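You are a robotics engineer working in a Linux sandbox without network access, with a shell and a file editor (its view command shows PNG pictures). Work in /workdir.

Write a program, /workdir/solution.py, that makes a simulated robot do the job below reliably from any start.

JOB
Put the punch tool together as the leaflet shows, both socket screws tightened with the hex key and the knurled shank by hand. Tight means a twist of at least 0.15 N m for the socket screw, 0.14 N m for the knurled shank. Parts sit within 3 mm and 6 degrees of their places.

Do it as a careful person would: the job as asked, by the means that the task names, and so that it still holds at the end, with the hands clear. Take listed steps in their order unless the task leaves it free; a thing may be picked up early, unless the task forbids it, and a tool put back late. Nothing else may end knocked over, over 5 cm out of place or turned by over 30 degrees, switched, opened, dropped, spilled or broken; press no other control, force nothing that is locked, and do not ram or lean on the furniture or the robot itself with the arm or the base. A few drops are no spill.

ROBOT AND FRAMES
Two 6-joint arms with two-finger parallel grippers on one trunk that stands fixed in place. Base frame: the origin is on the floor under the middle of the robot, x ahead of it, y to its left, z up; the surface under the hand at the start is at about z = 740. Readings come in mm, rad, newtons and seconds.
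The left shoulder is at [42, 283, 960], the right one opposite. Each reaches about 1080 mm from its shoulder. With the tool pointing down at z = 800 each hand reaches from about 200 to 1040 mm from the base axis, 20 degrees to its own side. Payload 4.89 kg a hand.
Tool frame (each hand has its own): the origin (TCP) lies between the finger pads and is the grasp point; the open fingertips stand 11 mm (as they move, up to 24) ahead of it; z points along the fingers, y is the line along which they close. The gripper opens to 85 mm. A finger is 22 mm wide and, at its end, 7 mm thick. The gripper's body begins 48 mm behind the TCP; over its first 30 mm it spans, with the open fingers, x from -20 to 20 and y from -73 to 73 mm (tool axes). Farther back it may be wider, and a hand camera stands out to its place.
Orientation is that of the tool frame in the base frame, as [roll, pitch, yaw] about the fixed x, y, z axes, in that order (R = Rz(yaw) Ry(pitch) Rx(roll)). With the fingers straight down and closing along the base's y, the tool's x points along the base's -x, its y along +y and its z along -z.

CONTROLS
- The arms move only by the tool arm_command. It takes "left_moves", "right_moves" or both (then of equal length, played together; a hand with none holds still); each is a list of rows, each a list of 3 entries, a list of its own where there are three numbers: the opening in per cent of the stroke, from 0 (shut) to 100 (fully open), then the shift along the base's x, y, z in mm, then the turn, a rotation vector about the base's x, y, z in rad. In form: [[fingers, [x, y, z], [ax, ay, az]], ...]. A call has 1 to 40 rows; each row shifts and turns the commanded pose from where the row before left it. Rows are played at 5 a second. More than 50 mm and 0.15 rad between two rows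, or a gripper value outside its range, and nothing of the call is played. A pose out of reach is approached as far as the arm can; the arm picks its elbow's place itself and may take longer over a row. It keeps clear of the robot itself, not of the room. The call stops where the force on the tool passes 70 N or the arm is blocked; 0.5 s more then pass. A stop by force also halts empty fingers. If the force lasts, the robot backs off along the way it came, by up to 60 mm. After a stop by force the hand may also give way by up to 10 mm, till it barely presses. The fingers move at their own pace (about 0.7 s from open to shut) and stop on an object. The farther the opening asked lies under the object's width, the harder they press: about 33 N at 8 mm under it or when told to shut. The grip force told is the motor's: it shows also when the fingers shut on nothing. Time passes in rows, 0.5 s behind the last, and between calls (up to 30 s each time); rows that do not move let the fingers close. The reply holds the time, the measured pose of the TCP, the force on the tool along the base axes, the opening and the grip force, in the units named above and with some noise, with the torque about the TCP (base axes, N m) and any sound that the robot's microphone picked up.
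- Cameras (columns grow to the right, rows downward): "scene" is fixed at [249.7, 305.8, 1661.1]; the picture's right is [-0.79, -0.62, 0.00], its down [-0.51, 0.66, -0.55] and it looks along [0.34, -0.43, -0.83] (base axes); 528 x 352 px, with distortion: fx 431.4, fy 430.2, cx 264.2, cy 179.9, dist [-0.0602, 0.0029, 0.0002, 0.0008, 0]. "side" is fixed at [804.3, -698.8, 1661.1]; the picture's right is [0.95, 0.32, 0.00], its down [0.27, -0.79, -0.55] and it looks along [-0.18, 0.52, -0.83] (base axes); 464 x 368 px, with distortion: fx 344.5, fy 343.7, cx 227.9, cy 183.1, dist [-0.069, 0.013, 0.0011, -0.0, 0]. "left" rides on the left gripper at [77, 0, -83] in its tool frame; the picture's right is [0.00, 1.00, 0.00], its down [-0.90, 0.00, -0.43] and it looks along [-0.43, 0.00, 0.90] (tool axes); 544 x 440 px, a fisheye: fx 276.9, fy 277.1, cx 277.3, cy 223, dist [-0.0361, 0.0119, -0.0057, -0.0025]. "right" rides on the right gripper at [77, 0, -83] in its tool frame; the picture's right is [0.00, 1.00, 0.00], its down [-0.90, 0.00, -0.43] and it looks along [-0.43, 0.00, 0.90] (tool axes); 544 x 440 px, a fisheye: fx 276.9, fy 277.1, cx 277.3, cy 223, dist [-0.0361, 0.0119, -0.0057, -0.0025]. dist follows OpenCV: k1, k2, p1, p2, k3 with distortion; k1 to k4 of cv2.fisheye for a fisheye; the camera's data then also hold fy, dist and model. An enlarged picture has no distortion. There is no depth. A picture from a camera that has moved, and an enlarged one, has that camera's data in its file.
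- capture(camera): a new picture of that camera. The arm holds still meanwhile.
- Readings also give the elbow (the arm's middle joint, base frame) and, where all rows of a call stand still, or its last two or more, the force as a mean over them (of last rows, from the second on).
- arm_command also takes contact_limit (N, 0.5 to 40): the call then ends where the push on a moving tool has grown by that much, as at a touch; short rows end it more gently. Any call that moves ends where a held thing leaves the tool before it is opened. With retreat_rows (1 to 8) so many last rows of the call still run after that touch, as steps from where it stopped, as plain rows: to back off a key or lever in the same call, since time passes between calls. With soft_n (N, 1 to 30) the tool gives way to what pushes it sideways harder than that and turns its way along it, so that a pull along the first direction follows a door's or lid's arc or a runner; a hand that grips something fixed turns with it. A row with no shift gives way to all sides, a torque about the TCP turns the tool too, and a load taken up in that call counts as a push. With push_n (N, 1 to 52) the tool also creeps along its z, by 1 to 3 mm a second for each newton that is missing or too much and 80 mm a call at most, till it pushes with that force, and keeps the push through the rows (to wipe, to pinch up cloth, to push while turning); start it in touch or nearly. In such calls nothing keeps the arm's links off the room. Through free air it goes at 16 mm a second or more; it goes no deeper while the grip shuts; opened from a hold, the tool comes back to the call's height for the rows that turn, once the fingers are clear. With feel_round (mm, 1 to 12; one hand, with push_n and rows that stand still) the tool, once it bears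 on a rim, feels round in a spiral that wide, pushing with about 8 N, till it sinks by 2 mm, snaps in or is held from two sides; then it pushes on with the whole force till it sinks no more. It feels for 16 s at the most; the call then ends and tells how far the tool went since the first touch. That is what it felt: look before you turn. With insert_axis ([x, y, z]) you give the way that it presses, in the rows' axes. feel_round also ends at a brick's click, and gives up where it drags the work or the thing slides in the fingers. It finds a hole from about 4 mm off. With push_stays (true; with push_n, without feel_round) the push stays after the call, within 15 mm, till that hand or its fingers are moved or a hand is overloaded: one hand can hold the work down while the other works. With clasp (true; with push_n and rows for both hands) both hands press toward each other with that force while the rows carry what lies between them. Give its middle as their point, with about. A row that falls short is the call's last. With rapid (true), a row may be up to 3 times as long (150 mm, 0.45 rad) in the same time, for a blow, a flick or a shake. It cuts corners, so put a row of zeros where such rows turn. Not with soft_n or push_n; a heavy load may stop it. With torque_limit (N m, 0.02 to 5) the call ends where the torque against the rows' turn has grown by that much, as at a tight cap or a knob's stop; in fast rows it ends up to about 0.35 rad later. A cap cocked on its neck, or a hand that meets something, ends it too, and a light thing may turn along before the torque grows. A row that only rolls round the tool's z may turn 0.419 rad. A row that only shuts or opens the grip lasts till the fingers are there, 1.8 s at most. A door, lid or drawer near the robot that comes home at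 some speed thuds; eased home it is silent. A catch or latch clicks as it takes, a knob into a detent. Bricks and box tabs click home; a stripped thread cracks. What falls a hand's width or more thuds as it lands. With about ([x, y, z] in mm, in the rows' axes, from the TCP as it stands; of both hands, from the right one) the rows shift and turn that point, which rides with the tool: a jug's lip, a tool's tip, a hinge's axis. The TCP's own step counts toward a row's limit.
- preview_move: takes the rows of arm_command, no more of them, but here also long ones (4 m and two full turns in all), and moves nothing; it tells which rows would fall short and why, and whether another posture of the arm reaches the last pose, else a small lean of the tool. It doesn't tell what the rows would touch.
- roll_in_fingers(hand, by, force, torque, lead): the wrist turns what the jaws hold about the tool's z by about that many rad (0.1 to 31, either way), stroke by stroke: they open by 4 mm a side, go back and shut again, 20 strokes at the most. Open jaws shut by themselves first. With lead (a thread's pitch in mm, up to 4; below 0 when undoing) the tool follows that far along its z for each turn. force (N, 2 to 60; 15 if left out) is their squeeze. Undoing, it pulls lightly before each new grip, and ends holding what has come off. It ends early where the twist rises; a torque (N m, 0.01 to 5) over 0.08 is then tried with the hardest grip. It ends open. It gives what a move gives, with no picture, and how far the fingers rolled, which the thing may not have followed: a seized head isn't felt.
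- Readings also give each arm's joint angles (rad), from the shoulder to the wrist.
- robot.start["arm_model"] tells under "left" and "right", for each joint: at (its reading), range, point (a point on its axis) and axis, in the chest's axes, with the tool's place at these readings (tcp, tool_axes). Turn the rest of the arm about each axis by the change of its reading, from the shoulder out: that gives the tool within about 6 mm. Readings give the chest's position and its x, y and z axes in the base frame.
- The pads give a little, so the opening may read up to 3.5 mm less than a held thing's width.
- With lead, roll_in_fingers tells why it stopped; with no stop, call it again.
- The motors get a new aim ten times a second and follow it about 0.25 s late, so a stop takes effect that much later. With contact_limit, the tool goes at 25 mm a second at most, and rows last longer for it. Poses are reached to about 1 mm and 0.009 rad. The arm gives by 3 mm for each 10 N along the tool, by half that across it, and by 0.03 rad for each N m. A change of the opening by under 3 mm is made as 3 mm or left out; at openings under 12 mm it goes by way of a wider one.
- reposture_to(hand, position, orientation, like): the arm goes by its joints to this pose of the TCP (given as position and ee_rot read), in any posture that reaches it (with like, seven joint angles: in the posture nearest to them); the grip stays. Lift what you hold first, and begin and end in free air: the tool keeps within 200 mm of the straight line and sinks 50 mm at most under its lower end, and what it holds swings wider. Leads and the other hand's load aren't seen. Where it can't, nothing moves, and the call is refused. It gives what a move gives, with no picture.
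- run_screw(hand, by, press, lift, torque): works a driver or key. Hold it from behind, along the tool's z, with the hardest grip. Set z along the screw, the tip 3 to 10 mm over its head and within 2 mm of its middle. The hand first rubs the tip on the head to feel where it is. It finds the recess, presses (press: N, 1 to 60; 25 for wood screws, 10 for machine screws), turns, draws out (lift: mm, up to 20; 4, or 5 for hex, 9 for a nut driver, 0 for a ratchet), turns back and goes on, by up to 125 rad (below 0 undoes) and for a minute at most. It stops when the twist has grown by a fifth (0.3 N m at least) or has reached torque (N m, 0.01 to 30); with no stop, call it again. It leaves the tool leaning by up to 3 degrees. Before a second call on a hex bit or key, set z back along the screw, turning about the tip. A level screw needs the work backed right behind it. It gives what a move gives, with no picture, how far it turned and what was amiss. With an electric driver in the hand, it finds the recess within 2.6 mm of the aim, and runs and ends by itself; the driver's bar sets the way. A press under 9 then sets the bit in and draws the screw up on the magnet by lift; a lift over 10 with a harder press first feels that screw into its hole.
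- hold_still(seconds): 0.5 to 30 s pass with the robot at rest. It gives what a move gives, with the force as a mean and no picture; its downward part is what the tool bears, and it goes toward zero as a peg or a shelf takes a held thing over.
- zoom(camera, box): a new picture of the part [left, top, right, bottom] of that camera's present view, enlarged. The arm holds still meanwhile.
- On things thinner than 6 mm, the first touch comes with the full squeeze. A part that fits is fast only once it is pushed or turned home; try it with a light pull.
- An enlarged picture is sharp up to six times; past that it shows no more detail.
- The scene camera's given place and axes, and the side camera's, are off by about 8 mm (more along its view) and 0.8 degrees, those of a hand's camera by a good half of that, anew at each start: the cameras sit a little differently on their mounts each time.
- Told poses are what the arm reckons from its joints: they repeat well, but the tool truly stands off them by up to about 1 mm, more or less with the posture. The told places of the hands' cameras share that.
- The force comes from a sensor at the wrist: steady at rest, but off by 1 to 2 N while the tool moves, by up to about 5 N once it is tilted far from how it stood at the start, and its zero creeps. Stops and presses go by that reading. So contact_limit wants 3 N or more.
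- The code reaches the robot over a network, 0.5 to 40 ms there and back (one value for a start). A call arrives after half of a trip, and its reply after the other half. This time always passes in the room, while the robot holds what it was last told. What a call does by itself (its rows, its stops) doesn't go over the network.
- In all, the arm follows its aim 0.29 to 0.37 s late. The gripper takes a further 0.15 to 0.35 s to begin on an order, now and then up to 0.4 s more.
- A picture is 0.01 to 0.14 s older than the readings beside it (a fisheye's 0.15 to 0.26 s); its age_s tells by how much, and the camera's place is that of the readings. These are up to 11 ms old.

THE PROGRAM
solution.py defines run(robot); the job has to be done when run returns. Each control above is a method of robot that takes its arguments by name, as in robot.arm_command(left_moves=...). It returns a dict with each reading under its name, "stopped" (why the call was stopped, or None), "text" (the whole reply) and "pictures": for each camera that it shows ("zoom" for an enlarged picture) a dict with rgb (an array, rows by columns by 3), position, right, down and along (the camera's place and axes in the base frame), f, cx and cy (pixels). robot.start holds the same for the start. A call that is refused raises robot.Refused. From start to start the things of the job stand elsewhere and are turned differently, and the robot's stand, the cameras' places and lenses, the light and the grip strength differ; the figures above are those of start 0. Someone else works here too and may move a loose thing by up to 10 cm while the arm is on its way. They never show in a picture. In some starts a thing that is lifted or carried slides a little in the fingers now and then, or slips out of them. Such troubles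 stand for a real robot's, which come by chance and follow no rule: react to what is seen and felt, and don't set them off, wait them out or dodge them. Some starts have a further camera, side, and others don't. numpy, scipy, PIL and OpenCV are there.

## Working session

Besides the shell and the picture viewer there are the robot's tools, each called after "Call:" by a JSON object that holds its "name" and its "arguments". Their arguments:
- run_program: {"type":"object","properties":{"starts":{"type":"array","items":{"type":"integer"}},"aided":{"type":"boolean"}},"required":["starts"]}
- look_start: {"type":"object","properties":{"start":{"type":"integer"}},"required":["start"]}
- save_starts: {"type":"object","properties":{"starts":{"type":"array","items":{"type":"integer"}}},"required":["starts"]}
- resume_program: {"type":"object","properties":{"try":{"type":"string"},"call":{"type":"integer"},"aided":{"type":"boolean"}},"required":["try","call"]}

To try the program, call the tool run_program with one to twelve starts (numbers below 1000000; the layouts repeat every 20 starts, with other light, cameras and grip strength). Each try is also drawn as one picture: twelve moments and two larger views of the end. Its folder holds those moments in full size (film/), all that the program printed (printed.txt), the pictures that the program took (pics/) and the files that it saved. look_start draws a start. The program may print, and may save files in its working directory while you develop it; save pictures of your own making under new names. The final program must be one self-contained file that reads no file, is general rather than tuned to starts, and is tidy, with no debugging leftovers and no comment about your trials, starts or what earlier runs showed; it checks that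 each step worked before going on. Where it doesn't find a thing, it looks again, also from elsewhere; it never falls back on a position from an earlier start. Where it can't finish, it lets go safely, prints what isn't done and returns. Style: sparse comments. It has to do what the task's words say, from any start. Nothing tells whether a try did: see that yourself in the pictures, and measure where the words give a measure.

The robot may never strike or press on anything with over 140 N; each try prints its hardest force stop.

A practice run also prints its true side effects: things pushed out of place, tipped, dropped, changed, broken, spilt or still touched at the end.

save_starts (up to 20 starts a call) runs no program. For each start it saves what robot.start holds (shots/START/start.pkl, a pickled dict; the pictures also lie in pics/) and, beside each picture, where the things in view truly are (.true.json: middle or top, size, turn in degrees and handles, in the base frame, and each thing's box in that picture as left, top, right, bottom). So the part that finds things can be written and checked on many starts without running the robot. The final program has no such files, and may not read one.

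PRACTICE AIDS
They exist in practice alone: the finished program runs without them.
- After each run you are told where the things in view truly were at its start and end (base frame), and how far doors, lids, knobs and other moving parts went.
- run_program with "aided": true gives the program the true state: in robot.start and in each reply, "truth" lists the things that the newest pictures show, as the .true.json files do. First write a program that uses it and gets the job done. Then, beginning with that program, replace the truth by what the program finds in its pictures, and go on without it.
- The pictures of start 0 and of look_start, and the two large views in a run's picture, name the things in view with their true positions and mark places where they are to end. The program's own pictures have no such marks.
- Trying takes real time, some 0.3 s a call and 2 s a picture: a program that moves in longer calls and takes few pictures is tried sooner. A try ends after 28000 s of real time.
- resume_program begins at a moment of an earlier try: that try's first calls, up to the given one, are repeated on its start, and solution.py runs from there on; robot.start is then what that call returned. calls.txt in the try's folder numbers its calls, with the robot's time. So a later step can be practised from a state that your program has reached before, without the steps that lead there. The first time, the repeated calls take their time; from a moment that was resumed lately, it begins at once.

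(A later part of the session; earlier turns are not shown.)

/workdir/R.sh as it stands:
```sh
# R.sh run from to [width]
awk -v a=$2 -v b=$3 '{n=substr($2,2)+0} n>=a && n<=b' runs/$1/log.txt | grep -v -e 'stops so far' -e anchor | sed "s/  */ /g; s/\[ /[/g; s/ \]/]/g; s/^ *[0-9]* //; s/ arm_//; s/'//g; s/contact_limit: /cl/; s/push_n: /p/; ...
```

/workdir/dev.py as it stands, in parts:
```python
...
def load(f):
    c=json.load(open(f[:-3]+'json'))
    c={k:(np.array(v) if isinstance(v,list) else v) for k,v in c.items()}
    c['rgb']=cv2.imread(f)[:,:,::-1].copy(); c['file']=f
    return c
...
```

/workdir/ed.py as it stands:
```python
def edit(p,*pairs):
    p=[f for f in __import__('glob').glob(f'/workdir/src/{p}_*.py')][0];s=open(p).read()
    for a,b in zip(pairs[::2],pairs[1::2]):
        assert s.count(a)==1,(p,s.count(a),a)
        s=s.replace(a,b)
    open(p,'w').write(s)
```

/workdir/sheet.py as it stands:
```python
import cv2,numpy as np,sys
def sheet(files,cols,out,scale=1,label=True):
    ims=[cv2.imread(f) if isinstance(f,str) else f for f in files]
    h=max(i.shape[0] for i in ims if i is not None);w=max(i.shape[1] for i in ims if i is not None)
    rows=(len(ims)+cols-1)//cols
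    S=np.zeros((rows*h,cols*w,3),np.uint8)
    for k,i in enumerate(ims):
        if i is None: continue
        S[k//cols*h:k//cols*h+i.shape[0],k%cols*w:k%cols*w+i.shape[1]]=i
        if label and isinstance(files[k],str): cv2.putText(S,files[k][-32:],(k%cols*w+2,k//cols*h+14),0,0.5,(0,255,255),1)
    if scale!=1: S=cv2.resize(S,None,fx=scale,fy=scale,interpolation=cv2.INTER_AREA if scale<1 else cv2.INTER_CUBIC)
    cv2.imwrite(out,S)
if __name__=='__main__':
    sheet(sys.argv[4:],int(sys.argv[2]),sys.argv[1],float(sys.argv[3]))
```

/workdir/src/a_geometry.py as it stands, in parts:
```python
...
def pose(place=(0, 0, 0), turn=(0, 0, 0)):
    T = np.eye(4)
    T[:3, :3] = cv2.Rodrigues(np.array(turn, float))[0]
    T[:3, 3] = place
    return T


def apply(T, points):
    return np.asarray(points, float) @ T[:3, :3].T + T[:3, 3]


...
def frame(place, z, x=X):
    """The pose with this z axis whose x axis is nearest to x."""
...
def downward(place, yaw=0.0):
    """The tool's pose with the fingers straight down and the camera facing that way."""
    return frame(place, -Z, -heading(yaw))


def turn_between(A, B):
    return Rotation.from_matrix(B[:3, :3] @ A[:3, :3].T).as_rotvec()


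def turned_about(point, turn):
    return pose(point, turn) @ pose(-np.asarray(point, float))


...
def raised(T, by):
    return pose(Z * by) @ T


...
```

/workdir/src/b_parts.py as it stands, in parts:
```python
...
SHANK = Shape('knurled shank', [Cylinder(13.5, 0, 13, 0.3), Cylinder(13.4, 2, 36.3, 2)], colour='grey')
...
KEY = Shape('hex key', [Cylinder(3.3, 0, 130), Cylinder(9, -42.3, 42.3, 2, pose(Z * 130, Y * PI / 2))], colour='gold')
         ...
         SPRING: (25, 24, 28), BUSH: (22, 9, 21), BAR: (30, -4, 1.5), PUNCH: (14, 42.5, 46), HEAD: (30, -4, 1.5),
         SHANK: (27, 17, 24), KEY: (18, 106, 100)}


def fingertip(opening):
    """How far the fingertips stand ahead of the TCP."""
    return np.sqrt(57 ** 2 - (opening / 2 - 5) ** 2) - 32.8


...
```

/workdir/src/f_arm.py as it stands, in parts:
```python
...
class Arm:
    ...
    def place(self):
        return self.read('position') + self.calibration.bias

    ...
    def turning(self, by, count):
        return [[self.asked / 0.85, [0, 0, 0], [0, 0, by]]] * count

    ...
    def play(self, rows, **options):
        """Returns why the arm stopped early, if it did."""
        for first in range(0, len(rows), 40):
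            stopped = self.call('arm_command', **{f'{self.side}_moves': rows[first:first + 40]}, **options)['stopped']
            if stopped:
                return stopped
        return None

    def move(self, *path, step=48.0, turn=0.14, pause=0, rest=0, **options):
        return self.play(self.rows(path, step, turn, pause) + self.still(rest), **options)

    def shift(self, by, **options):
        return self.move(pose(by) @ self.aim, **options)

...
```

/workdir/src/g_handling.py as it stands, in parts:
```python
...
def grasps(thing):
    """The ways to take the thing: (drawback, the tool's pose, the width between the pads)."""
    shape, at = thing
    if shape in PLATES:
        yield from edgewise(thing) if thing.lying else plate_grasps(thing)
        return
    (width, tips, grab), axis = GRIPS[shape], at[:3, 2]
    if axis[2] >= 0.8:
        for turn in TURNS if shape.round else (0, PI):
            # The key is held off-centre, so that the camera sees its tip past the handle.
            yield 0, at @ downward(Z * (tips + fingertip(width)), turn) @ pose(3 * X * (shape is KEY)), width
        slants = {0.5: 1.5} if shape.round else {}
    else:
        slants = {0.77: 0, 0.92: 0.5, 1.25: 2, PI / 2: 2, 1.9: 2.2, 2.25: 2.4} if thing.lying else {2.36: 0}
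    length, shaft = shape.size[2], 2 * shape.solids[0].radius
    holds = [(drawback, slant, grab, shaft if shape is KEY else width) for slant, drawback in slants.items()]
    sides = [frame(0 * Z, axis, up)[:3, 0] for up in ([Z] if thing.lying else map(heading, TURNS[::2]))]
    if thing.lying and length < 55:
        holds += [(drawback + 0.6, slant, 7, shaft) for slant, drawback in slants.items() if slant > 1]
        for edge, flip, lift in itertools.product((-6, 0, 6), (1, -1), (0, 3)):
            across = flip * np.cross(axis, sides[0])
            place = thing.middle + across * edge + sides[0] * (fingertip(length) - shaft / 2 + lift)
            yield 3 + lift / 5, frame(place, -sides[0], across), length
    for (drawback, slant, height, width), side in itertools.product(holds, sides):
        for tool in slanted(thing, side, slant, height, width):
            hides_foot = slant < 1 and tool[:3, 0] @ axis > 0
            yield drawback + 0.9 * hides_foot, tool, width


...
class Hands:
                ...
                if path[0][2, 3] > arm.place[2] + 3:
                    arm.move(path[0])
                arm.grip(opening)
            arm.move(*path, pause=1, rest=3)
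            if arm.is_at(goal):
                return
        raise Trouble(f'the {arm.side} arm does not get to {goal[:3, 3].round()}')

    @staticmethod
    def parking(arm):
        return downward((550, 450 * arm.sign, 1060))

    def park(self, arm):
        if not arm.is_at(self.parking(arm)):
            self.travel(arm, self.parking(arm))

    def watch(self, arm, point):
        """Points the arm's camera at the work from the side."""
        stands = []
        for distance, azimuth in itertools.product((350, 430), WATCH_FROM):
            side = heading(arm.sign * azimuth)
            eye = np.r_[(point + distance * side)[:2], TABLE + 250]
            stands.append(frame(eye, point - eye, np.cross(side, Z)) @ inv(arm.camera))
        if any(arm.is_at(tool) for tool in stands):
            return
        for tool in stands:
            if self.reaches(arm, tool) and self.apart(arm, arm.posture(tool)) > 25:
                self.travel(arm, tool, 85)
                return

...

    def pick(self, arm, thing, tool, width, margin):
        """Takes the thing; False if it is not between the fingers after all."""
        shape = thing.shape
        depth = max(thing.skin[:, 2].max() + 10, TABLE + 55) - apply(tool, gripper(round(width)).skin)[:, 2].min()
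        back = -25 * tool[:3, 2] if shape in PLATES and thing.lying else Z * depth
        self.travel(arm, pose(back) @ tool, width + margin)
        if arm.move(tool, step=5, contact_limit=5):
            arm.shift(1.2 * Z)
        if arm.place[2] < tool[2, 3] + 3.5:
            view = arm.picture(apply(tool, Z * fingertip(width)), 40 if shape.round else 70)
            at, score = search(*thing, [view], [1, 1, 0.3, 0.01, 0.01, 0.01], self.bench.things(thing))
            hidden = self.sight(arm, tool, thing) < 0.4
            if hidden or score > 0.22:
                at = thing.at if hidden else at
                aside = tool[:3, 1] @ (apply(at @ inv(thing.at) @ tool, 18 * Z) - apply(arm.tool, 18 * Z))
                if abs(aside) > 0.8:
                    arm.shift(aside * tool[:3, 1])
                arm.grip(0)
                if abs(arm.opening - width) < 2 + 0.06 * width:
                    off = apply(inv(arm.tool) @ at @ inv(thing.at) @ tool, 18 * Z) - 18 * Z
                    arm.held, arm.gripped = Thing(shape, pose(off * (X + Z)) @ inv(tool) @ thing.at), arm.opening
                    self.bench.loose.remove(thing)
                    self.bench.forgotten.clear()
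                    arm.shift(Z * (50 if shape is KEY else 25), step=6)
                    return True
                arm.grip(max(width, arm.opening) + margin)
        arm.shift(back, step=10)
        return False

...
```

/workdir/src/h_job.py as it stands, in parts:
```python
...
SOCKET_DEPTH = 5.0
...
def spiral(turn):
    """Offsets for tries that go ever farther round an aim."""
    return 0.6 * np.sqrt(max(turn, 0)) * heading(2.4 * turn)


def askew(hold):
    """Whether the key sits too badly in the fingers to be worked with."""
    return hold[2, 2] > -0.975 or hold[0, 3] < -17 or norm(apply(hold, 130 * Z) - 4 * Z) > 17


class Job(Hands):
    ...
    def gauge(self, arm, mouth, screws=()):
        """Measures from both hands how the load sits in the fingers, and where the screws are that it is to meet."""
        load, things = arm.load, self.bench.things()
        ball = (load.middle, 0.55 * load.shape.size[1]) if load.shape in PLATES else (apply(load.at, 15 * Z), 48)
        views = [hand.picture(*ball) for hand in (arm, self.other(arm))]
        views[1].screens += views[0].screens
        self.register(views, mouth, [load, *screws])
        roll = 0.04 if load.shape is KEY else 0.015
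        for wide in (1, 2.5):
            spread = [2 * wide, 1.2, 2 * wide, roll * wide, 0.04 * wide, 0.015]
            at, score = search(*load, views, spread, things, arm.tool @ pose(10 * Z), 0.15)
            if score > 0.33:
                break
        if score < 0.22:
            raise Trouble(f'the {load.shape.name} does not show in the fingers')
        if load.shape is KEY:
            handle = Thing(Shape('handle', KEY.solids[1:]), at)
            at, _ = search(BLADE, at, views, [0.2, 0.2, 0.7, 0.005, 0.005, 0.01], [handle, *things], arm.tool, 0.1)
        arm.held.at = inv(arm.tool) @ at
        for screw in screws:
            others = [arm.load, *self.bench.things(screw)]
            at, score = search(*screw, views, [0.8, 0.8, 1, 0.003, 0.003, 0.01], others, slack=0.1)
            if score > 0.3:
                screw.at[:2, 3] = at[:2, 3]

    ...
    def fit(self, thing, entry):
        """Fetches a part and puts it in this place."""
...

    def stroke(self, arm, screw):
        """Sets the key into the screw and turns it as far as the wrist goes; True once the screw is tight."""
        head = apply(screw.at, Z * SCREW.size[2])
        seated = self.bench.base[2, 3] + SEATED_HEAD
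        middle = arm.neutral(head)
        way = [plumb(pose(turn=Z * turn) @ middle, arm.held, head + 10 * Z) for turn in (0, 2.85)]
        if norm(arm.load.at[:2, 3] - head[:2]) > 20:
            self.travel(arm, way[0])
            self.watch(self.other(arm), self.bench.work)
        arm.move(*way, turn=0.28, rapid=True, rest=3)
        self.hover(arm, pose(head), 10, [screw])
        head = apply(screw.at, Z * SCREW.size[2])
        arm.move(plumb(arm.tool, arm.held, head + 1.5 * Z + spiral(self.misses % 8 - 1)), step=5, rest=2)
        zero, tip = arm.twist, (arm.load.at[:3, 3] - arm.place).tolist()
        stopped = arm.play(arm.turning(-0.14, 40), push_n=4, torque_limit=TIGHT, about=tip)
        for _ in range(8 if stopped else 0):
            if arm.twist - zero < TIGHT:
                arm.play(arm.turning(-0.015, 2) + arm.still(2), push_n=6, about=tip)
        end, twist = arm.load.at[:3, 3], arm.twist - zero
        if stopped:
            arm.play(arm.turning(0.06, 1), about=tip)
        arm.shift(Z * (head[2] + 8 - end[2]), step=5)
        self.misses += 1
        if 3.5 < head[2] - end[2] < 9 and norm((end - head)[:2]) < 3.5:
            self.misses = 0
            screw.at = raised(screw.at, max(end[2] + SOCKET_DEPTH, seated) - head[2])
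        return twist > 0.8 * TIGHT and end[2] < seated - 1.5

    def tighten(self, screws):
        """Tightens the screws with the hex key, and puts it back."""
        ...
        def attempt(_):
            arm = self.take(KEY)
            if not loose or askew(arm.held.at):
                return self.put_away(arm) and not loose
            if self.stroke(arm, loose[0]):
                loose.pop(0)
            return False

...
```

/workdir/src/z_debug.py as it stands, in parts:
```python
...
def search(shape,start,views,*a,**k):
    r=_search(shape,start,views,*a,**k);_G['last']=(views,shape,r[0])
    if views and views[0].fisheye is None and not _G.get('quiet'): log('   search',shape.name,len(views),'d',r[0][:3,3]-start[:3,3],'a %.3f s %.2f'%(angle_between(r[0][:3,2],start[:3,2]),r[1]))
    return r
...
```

```bash
cd /workdir && cat > /tmp/e.py <<'EOF'
from ed import edit
edit('b','''         SHANK: (27, 17, 24), KEY: (18, 106, 100)}
''','''         SHANK: (27, 17, 24), KEY: (18, 106, 100)}
# The hand leans a little against the key's axis, so that its camera sees the tip past the handle.
KEY_GRIP, KEY_HANDLE = pose(3 * X, -0.08 * Y), 130 * Z
''')
edit('g','''            # The key is held off-centre, so that the camera sees its tip past the handle.
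            yield 0, at @ downward(Z * (tips + fingertip(width)), turn) @ pose(3 * X * (shape is KEY)), width
''','''            tool = at @ downward(Z * (tips + fingertip(width)), turn)
            yield 0, tool @ KEY_GRIP if shape is KEY else tool, width
''','''        if arm.move(tool, step=5, contact_limit=5):
            arm.shift(1.2 * Z)
        if arm.place[2] < tool[2, 3] + 3.5:
''','''        if self.close_in(arm, tool):
''','''    def pick(self''','''    @staticmethod
    def close_in(arm, tool):
        """Brings the open fingers to this pose, yielding once to what they graze; False if they do not get there."""
        zero = arm.force
        for _ in range(2):
            if arm.move(tool, step=5, contact_limit=5):
                aside = np.clip(0.5 * (arm.force - zero), -1.2, 1.2) * (X + Y)
                arm.shift(aside + 1.2 * Z)
                tool = pose(aside) @ tool
            if arm.place[2] < tool[2, 3] + 3.5:
                return True
        return False

    def pick(self''')
edit('h','''norm(apply(hold, 130 * Z) - 4 * Z)''','''norm(apply(hold, KEY_HANDLE) - 4 * Z)''',
'''        roll = 0.04 if load.shape is KEY else 0.015
        for wide in (1, 2.5):
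            spread = [2 * wide, 1.2, 2 * wide, roll * wide, 0.04 * wide, 0.015]
            at, score = search(*load, views, spread, things, arm.tool @ pose(10 * Z), 0.15)
            if score > 0.33:
                break
''','''        fits, (roll, enough) = [], (0.04, 0.62) if load.shape is KEY else (0.015, 0.33)
        for wide in (1, 2.5):
            spread = [2 * wide, 1.2, 2 * wide, roll * wide, 0.04 * wide, 0.015]
            fits.append(search(*load, views, spread, things, arm.tool @ pose(10 * Z), 0.15))
            at, score = max(fits, key=lambda fit: fit[1])
            if score > enough:
                break
''','''        end, twist = arm.load.at[:3, 3], arm.twist - zero
        if stopped:
            arm.play(arm.turning(0.06, 1), about=tip)
        arm.shift(Z * (head[2] + 8 - end[2]), step=5)
        self.misses += 1
        if 3.5 < head[2] - end[2] < 9 and norm((end - head)[:2]) < 3.5:
            self.misses = 0
            screw.at = raised(screw.at, max(end[2] + SOCKET_DEPTH, seated) - head[2])
        return''','''        end, twist = arm.load.at[:3, 3], arm.twist - zero
        if stopped:
            arm.play(arm.turning(0.06, 1), about=tip)
        self.misses += 1
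        if 3.5 < head[2] - end[2] < 9 and norm((end - head)[:2]) < 3.5:
            self.misses = 0
            screw.at = raised(screw.at, max(end[2] + SOCKET_DEPTH, seated) - head[2])
            if not stopped:
                self.straighten(arm)
        arm.shift(Z * (head[2] + 8 - end[2]), step=5)
        return''','''    def stroke(self''','''    @staticmethod
    def straighten(arm):
        """With the key's tip caught in a socket, tips the hand until the key sits in it as when it was taken."""
        key = arm.load.at
        ideal = frame(arm.place, -Z, arm.tool[:3, 0]) @ KEY_GRIP
        arm.move(turned_about(apply(key, KEY_HANDLE), turn_between(arm.tool, ideal)) @ arm.aim, turn=0.04)
        arm.held.at = inv(arm.tool) @ key

    def stroke(self''','spiral(self.misses % 8 - 1)','spiral(self.misses)',
'''            if not loose or askew(arm.held.at):''','''            if not loose or self.misses > 3 or askew(arm.held.at):''')
EOF
PYTHONPATH=. python3 /tmp/e.py; sh R.sh 028_start134 460 640 170 | grep -e exam -e '>look' -e spotted -e 'plan_grasp' -e pick -e thud| cut -c1-150;  sh R.sh 028_start134 765 930 170 | grep -e exam -e '>look' -e spotted -e 'None' -e recover -e thud| grep -v '= None'| cut -c1-150; python3 sheet.py /tmp/m.png 2 0.8 runs/028_start134/o0483* runs/028_start134/o0539* runs/028_start134/o0559* runs/028_start134/o0579*
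```

```text
#460 examine <guide pillar [715.2 188.4 754.6] z[-0. -0.001 1.]> 0.54
#460 plan_grasp left <guide pillar [715.2 188.4 754.6] z[-0. -0.001 1.]> = ([715.2 188.3 860.7] z[0. 0.001 -1.], 16, 14)
#466 pick left <guide pillar [715.2 188.4 754.6] z[-0. -0.001 1.]> [715.2 188.3 860.7] z[0. 0.001 -1.] 16 14 = True
#469 >look_again 0
#478 spotted <guide pillar [576.1 -56.1 772.7] z[0.003 -1. 0.007]> missing []
#483 examine <guide pillar [574.2 -53.2 770.1] z[-0.04 -0.995 0.093]> 0.29
#483 >look_again 1
#515 spotted <guide pillar [581.2 39.9 747.] z[0.999 -0.026 0.02]> missing []
#520 examine <guide pillar [715.5 238.5 754.5] z[-0.001 0.001 1.]> 0.62
#520 plan_grasp left <guide pillar [715.5 238.5 754.5] z[-0.001 0.001 1.]> = ([715.4 238.6 860.6] z[0.001 -0.001 -1.], 16, 14)
#526 pick left <guide pillar [715.5 238.5 754.5] z[-0.001 0.001 1.]> [715.4 238.6 860.6] z[0.001 -0.001 -1.] 16 14 = True
#539 examine <guide pillar [581.5 40.8 748.1] z[0.998 -0.057 0.004]> 0.51
#539 plan_grasp left <guide pillar [581.5 40.8 748.1] z[0.998 -0.057 0.004]> = None
#545 >look_again 0
#555 spotted <guide pillar [601.3 35.9 747.4] z[0.999 0.013 0.042]> missing []
#559 examine <guide pillar [601.5 34. 748.9] z[0.998 -0.059 -0.001]> 0.54
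#559 plan_grasp left <guide pillar [601.5 34. 748.9] z[0.998 -0.059 -0.001]> = None
#565 >look_again 0
#575 spotted <guide pillar [712.7 233.7 753.9] z[0.004 -0.004 1.]> missing []
#579 examine <guide pillar [715.8 239.3 754.6] z[-0.029 -0.033 0.999]> 0.10
#579 >look_again 1
#611 spotted <guide pillar [619.6 22.8 747.7] z[0.998 -0.066 -0.015]> missing []
#616 examine <guide pillar [620. 24.1 748.8] z[0.998 -0.056 -0.001]> 0.57
#616 plan_grasp left <guide pillar [620. 24.1 748.8] z[0.998 -0.056 -0.001]> = ([684.9 20.4 766.2] z[-0.001 0. -1.], 16, 4)
#624 pick left <guide pillar [620. 24.1 748.8] z[0.998 -0.056 -0.001]> [684.9 20.4 766.2] z[-0.001 0. -1.] 16 4 = True
#634 examine <guide pillar [558.5 96.9 748.5] z[-0.964 -0.265 -0.004]> 0.52
#634 plan_grasp left <guide pillar [558.5 96.9 748.5] z[-0.964 -0.265 -0.004]> = ([486.5 77.1 766.2] z[0.695 0.191 -0.693], 16, 14)
#772 examine <round punch [580.5 -395.1 739.1] z[0.002 -0.032 0.999]> 0.05
#772 >look_again 0
#780 spotted missing [round punch]
#804 spotted missing []
#809 examine <round punch [751.1 222.4 740.9] z[-0.001 -0.001 1.]> 0.65
#832 examine <round punch [750. 102.4 740.7] z[-0.001 -0.001 1.]> 0.65
#839 >recover the round punch slipped out of the fingers
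#841 >look_again 0
#851 spotted missing []
#855 examine <round punch [749.5 101. 740.7] z[-0.001 -0. 1.]> 0.65
#862 >recover the round punch slipped out of the fingers
#864 >look_again 0
#874 spotted missing []
#878 examine <round punch [748.8 99.6 740.7] z[-0. 0. 1.]> 0.65
#905 examine <head plate [761.6 -381.8 760.3] z[-0.027 0. 1.]> 0.63
#925 examine <knurled shank [415.8 -271.8 753.] z[-0.962 0.272 -0.004]> 0.44
```

View /tmp/m.png

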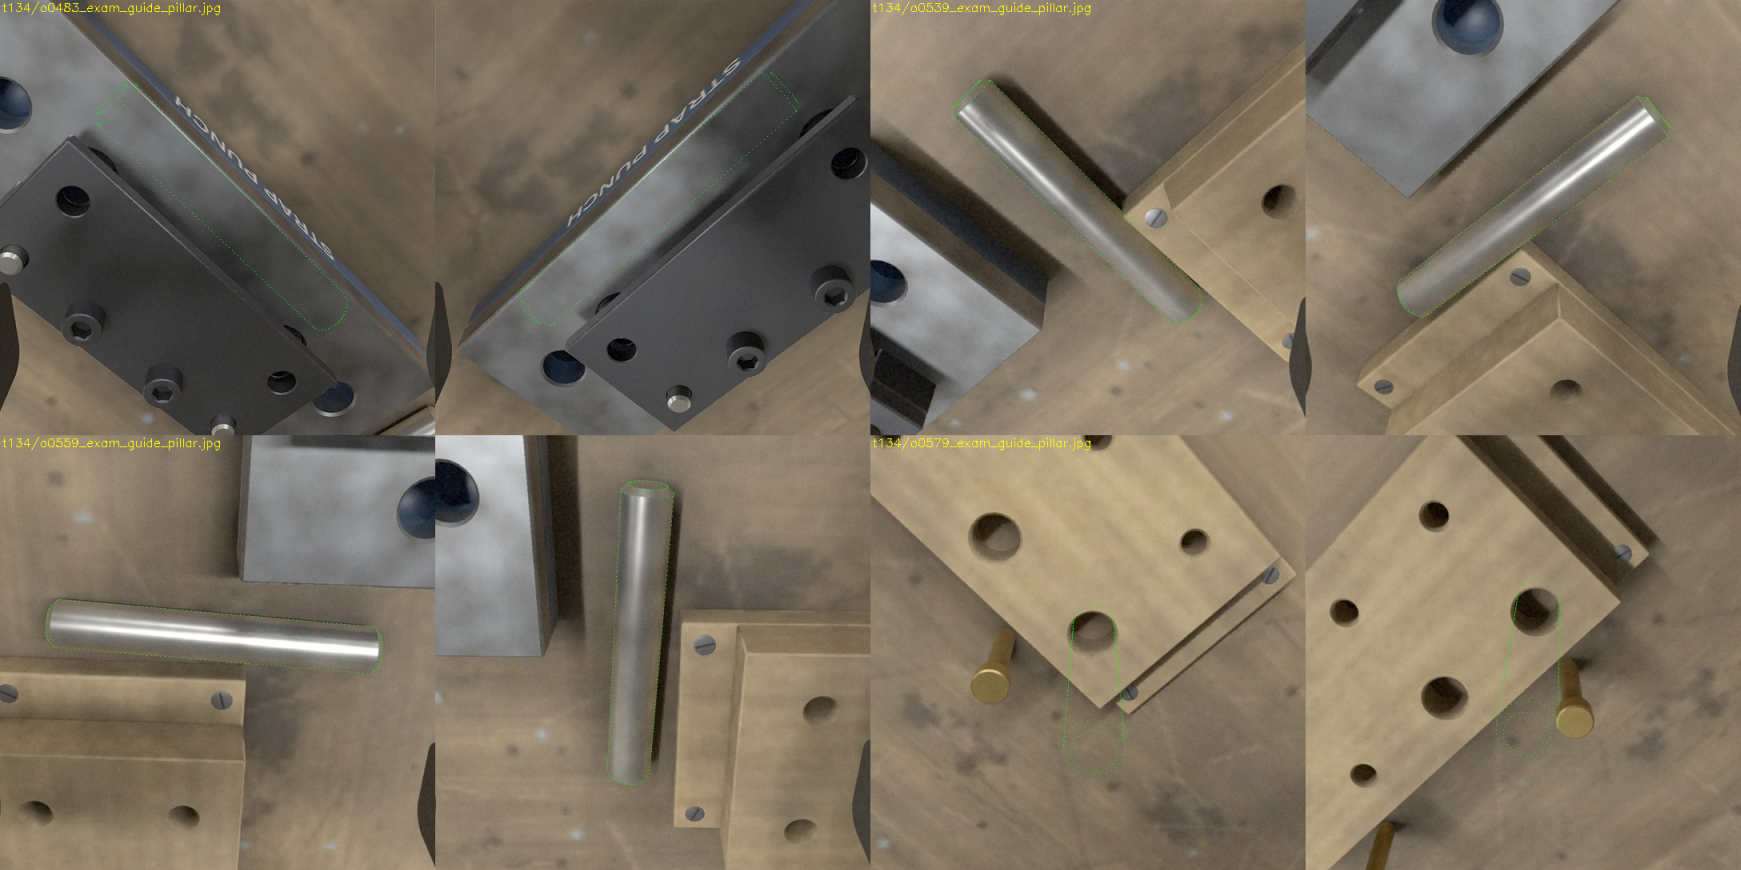

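```bash
cd /workdir && ls && wc -l src/*.py && diff -r src src_bak_028 | head -200
```

```text
C.sh
L.sh
R.sh
anchors.py
b9.sh
build.py
cal0.py
dev.py
digest.py
ed.py
exp
explib.py
leaflet.png
lg.sh
log.txt
lowers.py
mount3.pkl
pics
presses.py
runs
sheet.py
shots
solution.py
src
src_bak_022
src_bak_024
src_bak_028
start0
strokes.py
t1.py
t10.py
t11.py
t12.py
t13.py
t14.py
t15.py
t16.py
t17.py
t18.py
t19.py
t2.py
t20.py
t21.py
t22.py
t23.py
t24.py
t25.py
t26.py
t27.py
t28.py
t29.py
t3.py
t4.py
t5.py
t6.py
t7.py
t8.py
t9.py
   236 src/a_geometry.py
    77 src/b_parts.py
   282 src/c_vision.py
   110 src/d_survey.py
   275 src/e_bench.py
   214 src/f_arm.py
   479 src/g_handling.py
   335 src/h_job.py
   108 src/z_debug.py
  2116 total
diff -r src/b_parts.py src_bak_028/b_parts.py
57,58d56
< # The hand leans a little against the key's axis, so that its camera sees the tip past the handle.
< KEY_GRIP, KEY_HANDLE = pose(3 * X, -0.08 * Y), 130 * Z
diff -r src/g_handling.py src_bak_028/g_handling.py
54,55c54,55
<             tool = at @ downward(Z * (tips + fingertip(width)), turn)
<             yield 0, tool @ KEY_GRIP if shape is KEY else tool, width
---
>             # The key is held off-centre, so that the camera sees its tip past the handle.
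>             yield 0, at @ downward(Z * (tips + fingertip(width)), turn) @ pose(3 * X * (shape is KEY)), width
286,298d285
<     @staticmethod
<     def close_in(arm, tool):
<         """Brings the open fingers to this pose, yielding once to what they graze; False if they do not get there."""
<         zero = arm.force
<         for _ in range(2):
<             if arm.move(tool, step=5, contact_limit=5):
<                 aside = np.clip(0.5 * (arm.force - zero), -1.2, 1.2) * (X + Y)
<                 arm.shift(aside + 1.2 * Z)
<                 tool = pose(aside) @ tool
<             if arm.place[2] < tool[2, 3] + 3.5:
<                 return True
<         return False
< 
305c292,294
<         if self.close_in(arm, tool):
---
>         if arm.move(tool, step=5, contact_limit=5):
>             arm.shift(1.2 * Z)
>         if arm.place[2] < tool[2, 3] + 3.5:
diff -r src/h_job.py src_bak_028/h_job.py
17c17
<     return hold[2, 2] > -0.975 or hold[0, 3] < -17 or norm(apply(hold, KEY_HANDLE) - 4 * Z) > 17
---
>     return hold[2, 2] > -0.975 or hold[0, 3] < -17 or norm(apply(hold, 130 * Z) - 4 * Z) > 17
42c42
<         fits, (roll, enough) = [], (0.04, 0.62) if load.shape is KEY else (0.015, 0.33)
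---
>         roll = 0.04 if load.shape is KEY else 0.015
45,47c45,46
<             fits.append(search(*load, views, spread, things, arm.tool @ pose(10 * Z), 0.15))
<             at, score = max(fits, key=lambda fit: fit[1])
<             if score > enough:
---
>             at, score = search(*load, views, spread, things, arm.tool @ pose(10 * Z), 0.15)
>             if score > 0.33:
235,242d233
<     @staticmethod
<     def straighten(arm):
<         """With the key's tip caught in a socket, tips the hand until the key sits in it as when it was taken."""
<         key = arm.load.at
<         ideal = frame(arm.place, -Z, arm.tool[:3, 0]) @ KEY_GRIP
<         arm.move(turned_about(apply(key, KEY_HANDLE), turn_between(arm.tool, ideal)) @ arm.aim, turn=0.04)
<         arm.held.at = inv(arm.tool) @ key
< 
255c246
<         arm.move(plumb(arm.tool, arm.held, head + 1.5 * Z + spiral(self.misses)), step=5, rest=2)
---
>         arm.move(plumb(arm.tool, arm.held, head + 1.5 * Z + spiral(self.misses % 8 - 1)), step=5, rest=2)
263a255
>         arm.shift(Z * (head[2] + 8 - end[2]), step=5)
268,270d259
<             if not stopped:
<                 self.straighten(arm)
<         arm.shift(Z * (head[2] + 8 - end[2]), step=5)
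279c268
<             if not loose or self.misses > 3 or askew(arm.held.at):
---
>             if not loose or askew(arm.held.at):
```

```bash
cd /workdir; cat build.py
```

```text
import glob,sys
fs=sorted(glob.glob('/workdir/src/[a-y]_*.py'))+sys.argv[1:]
open('/workdir/solution.py','w').write(''.join(open(f).read() for f in fs))
```

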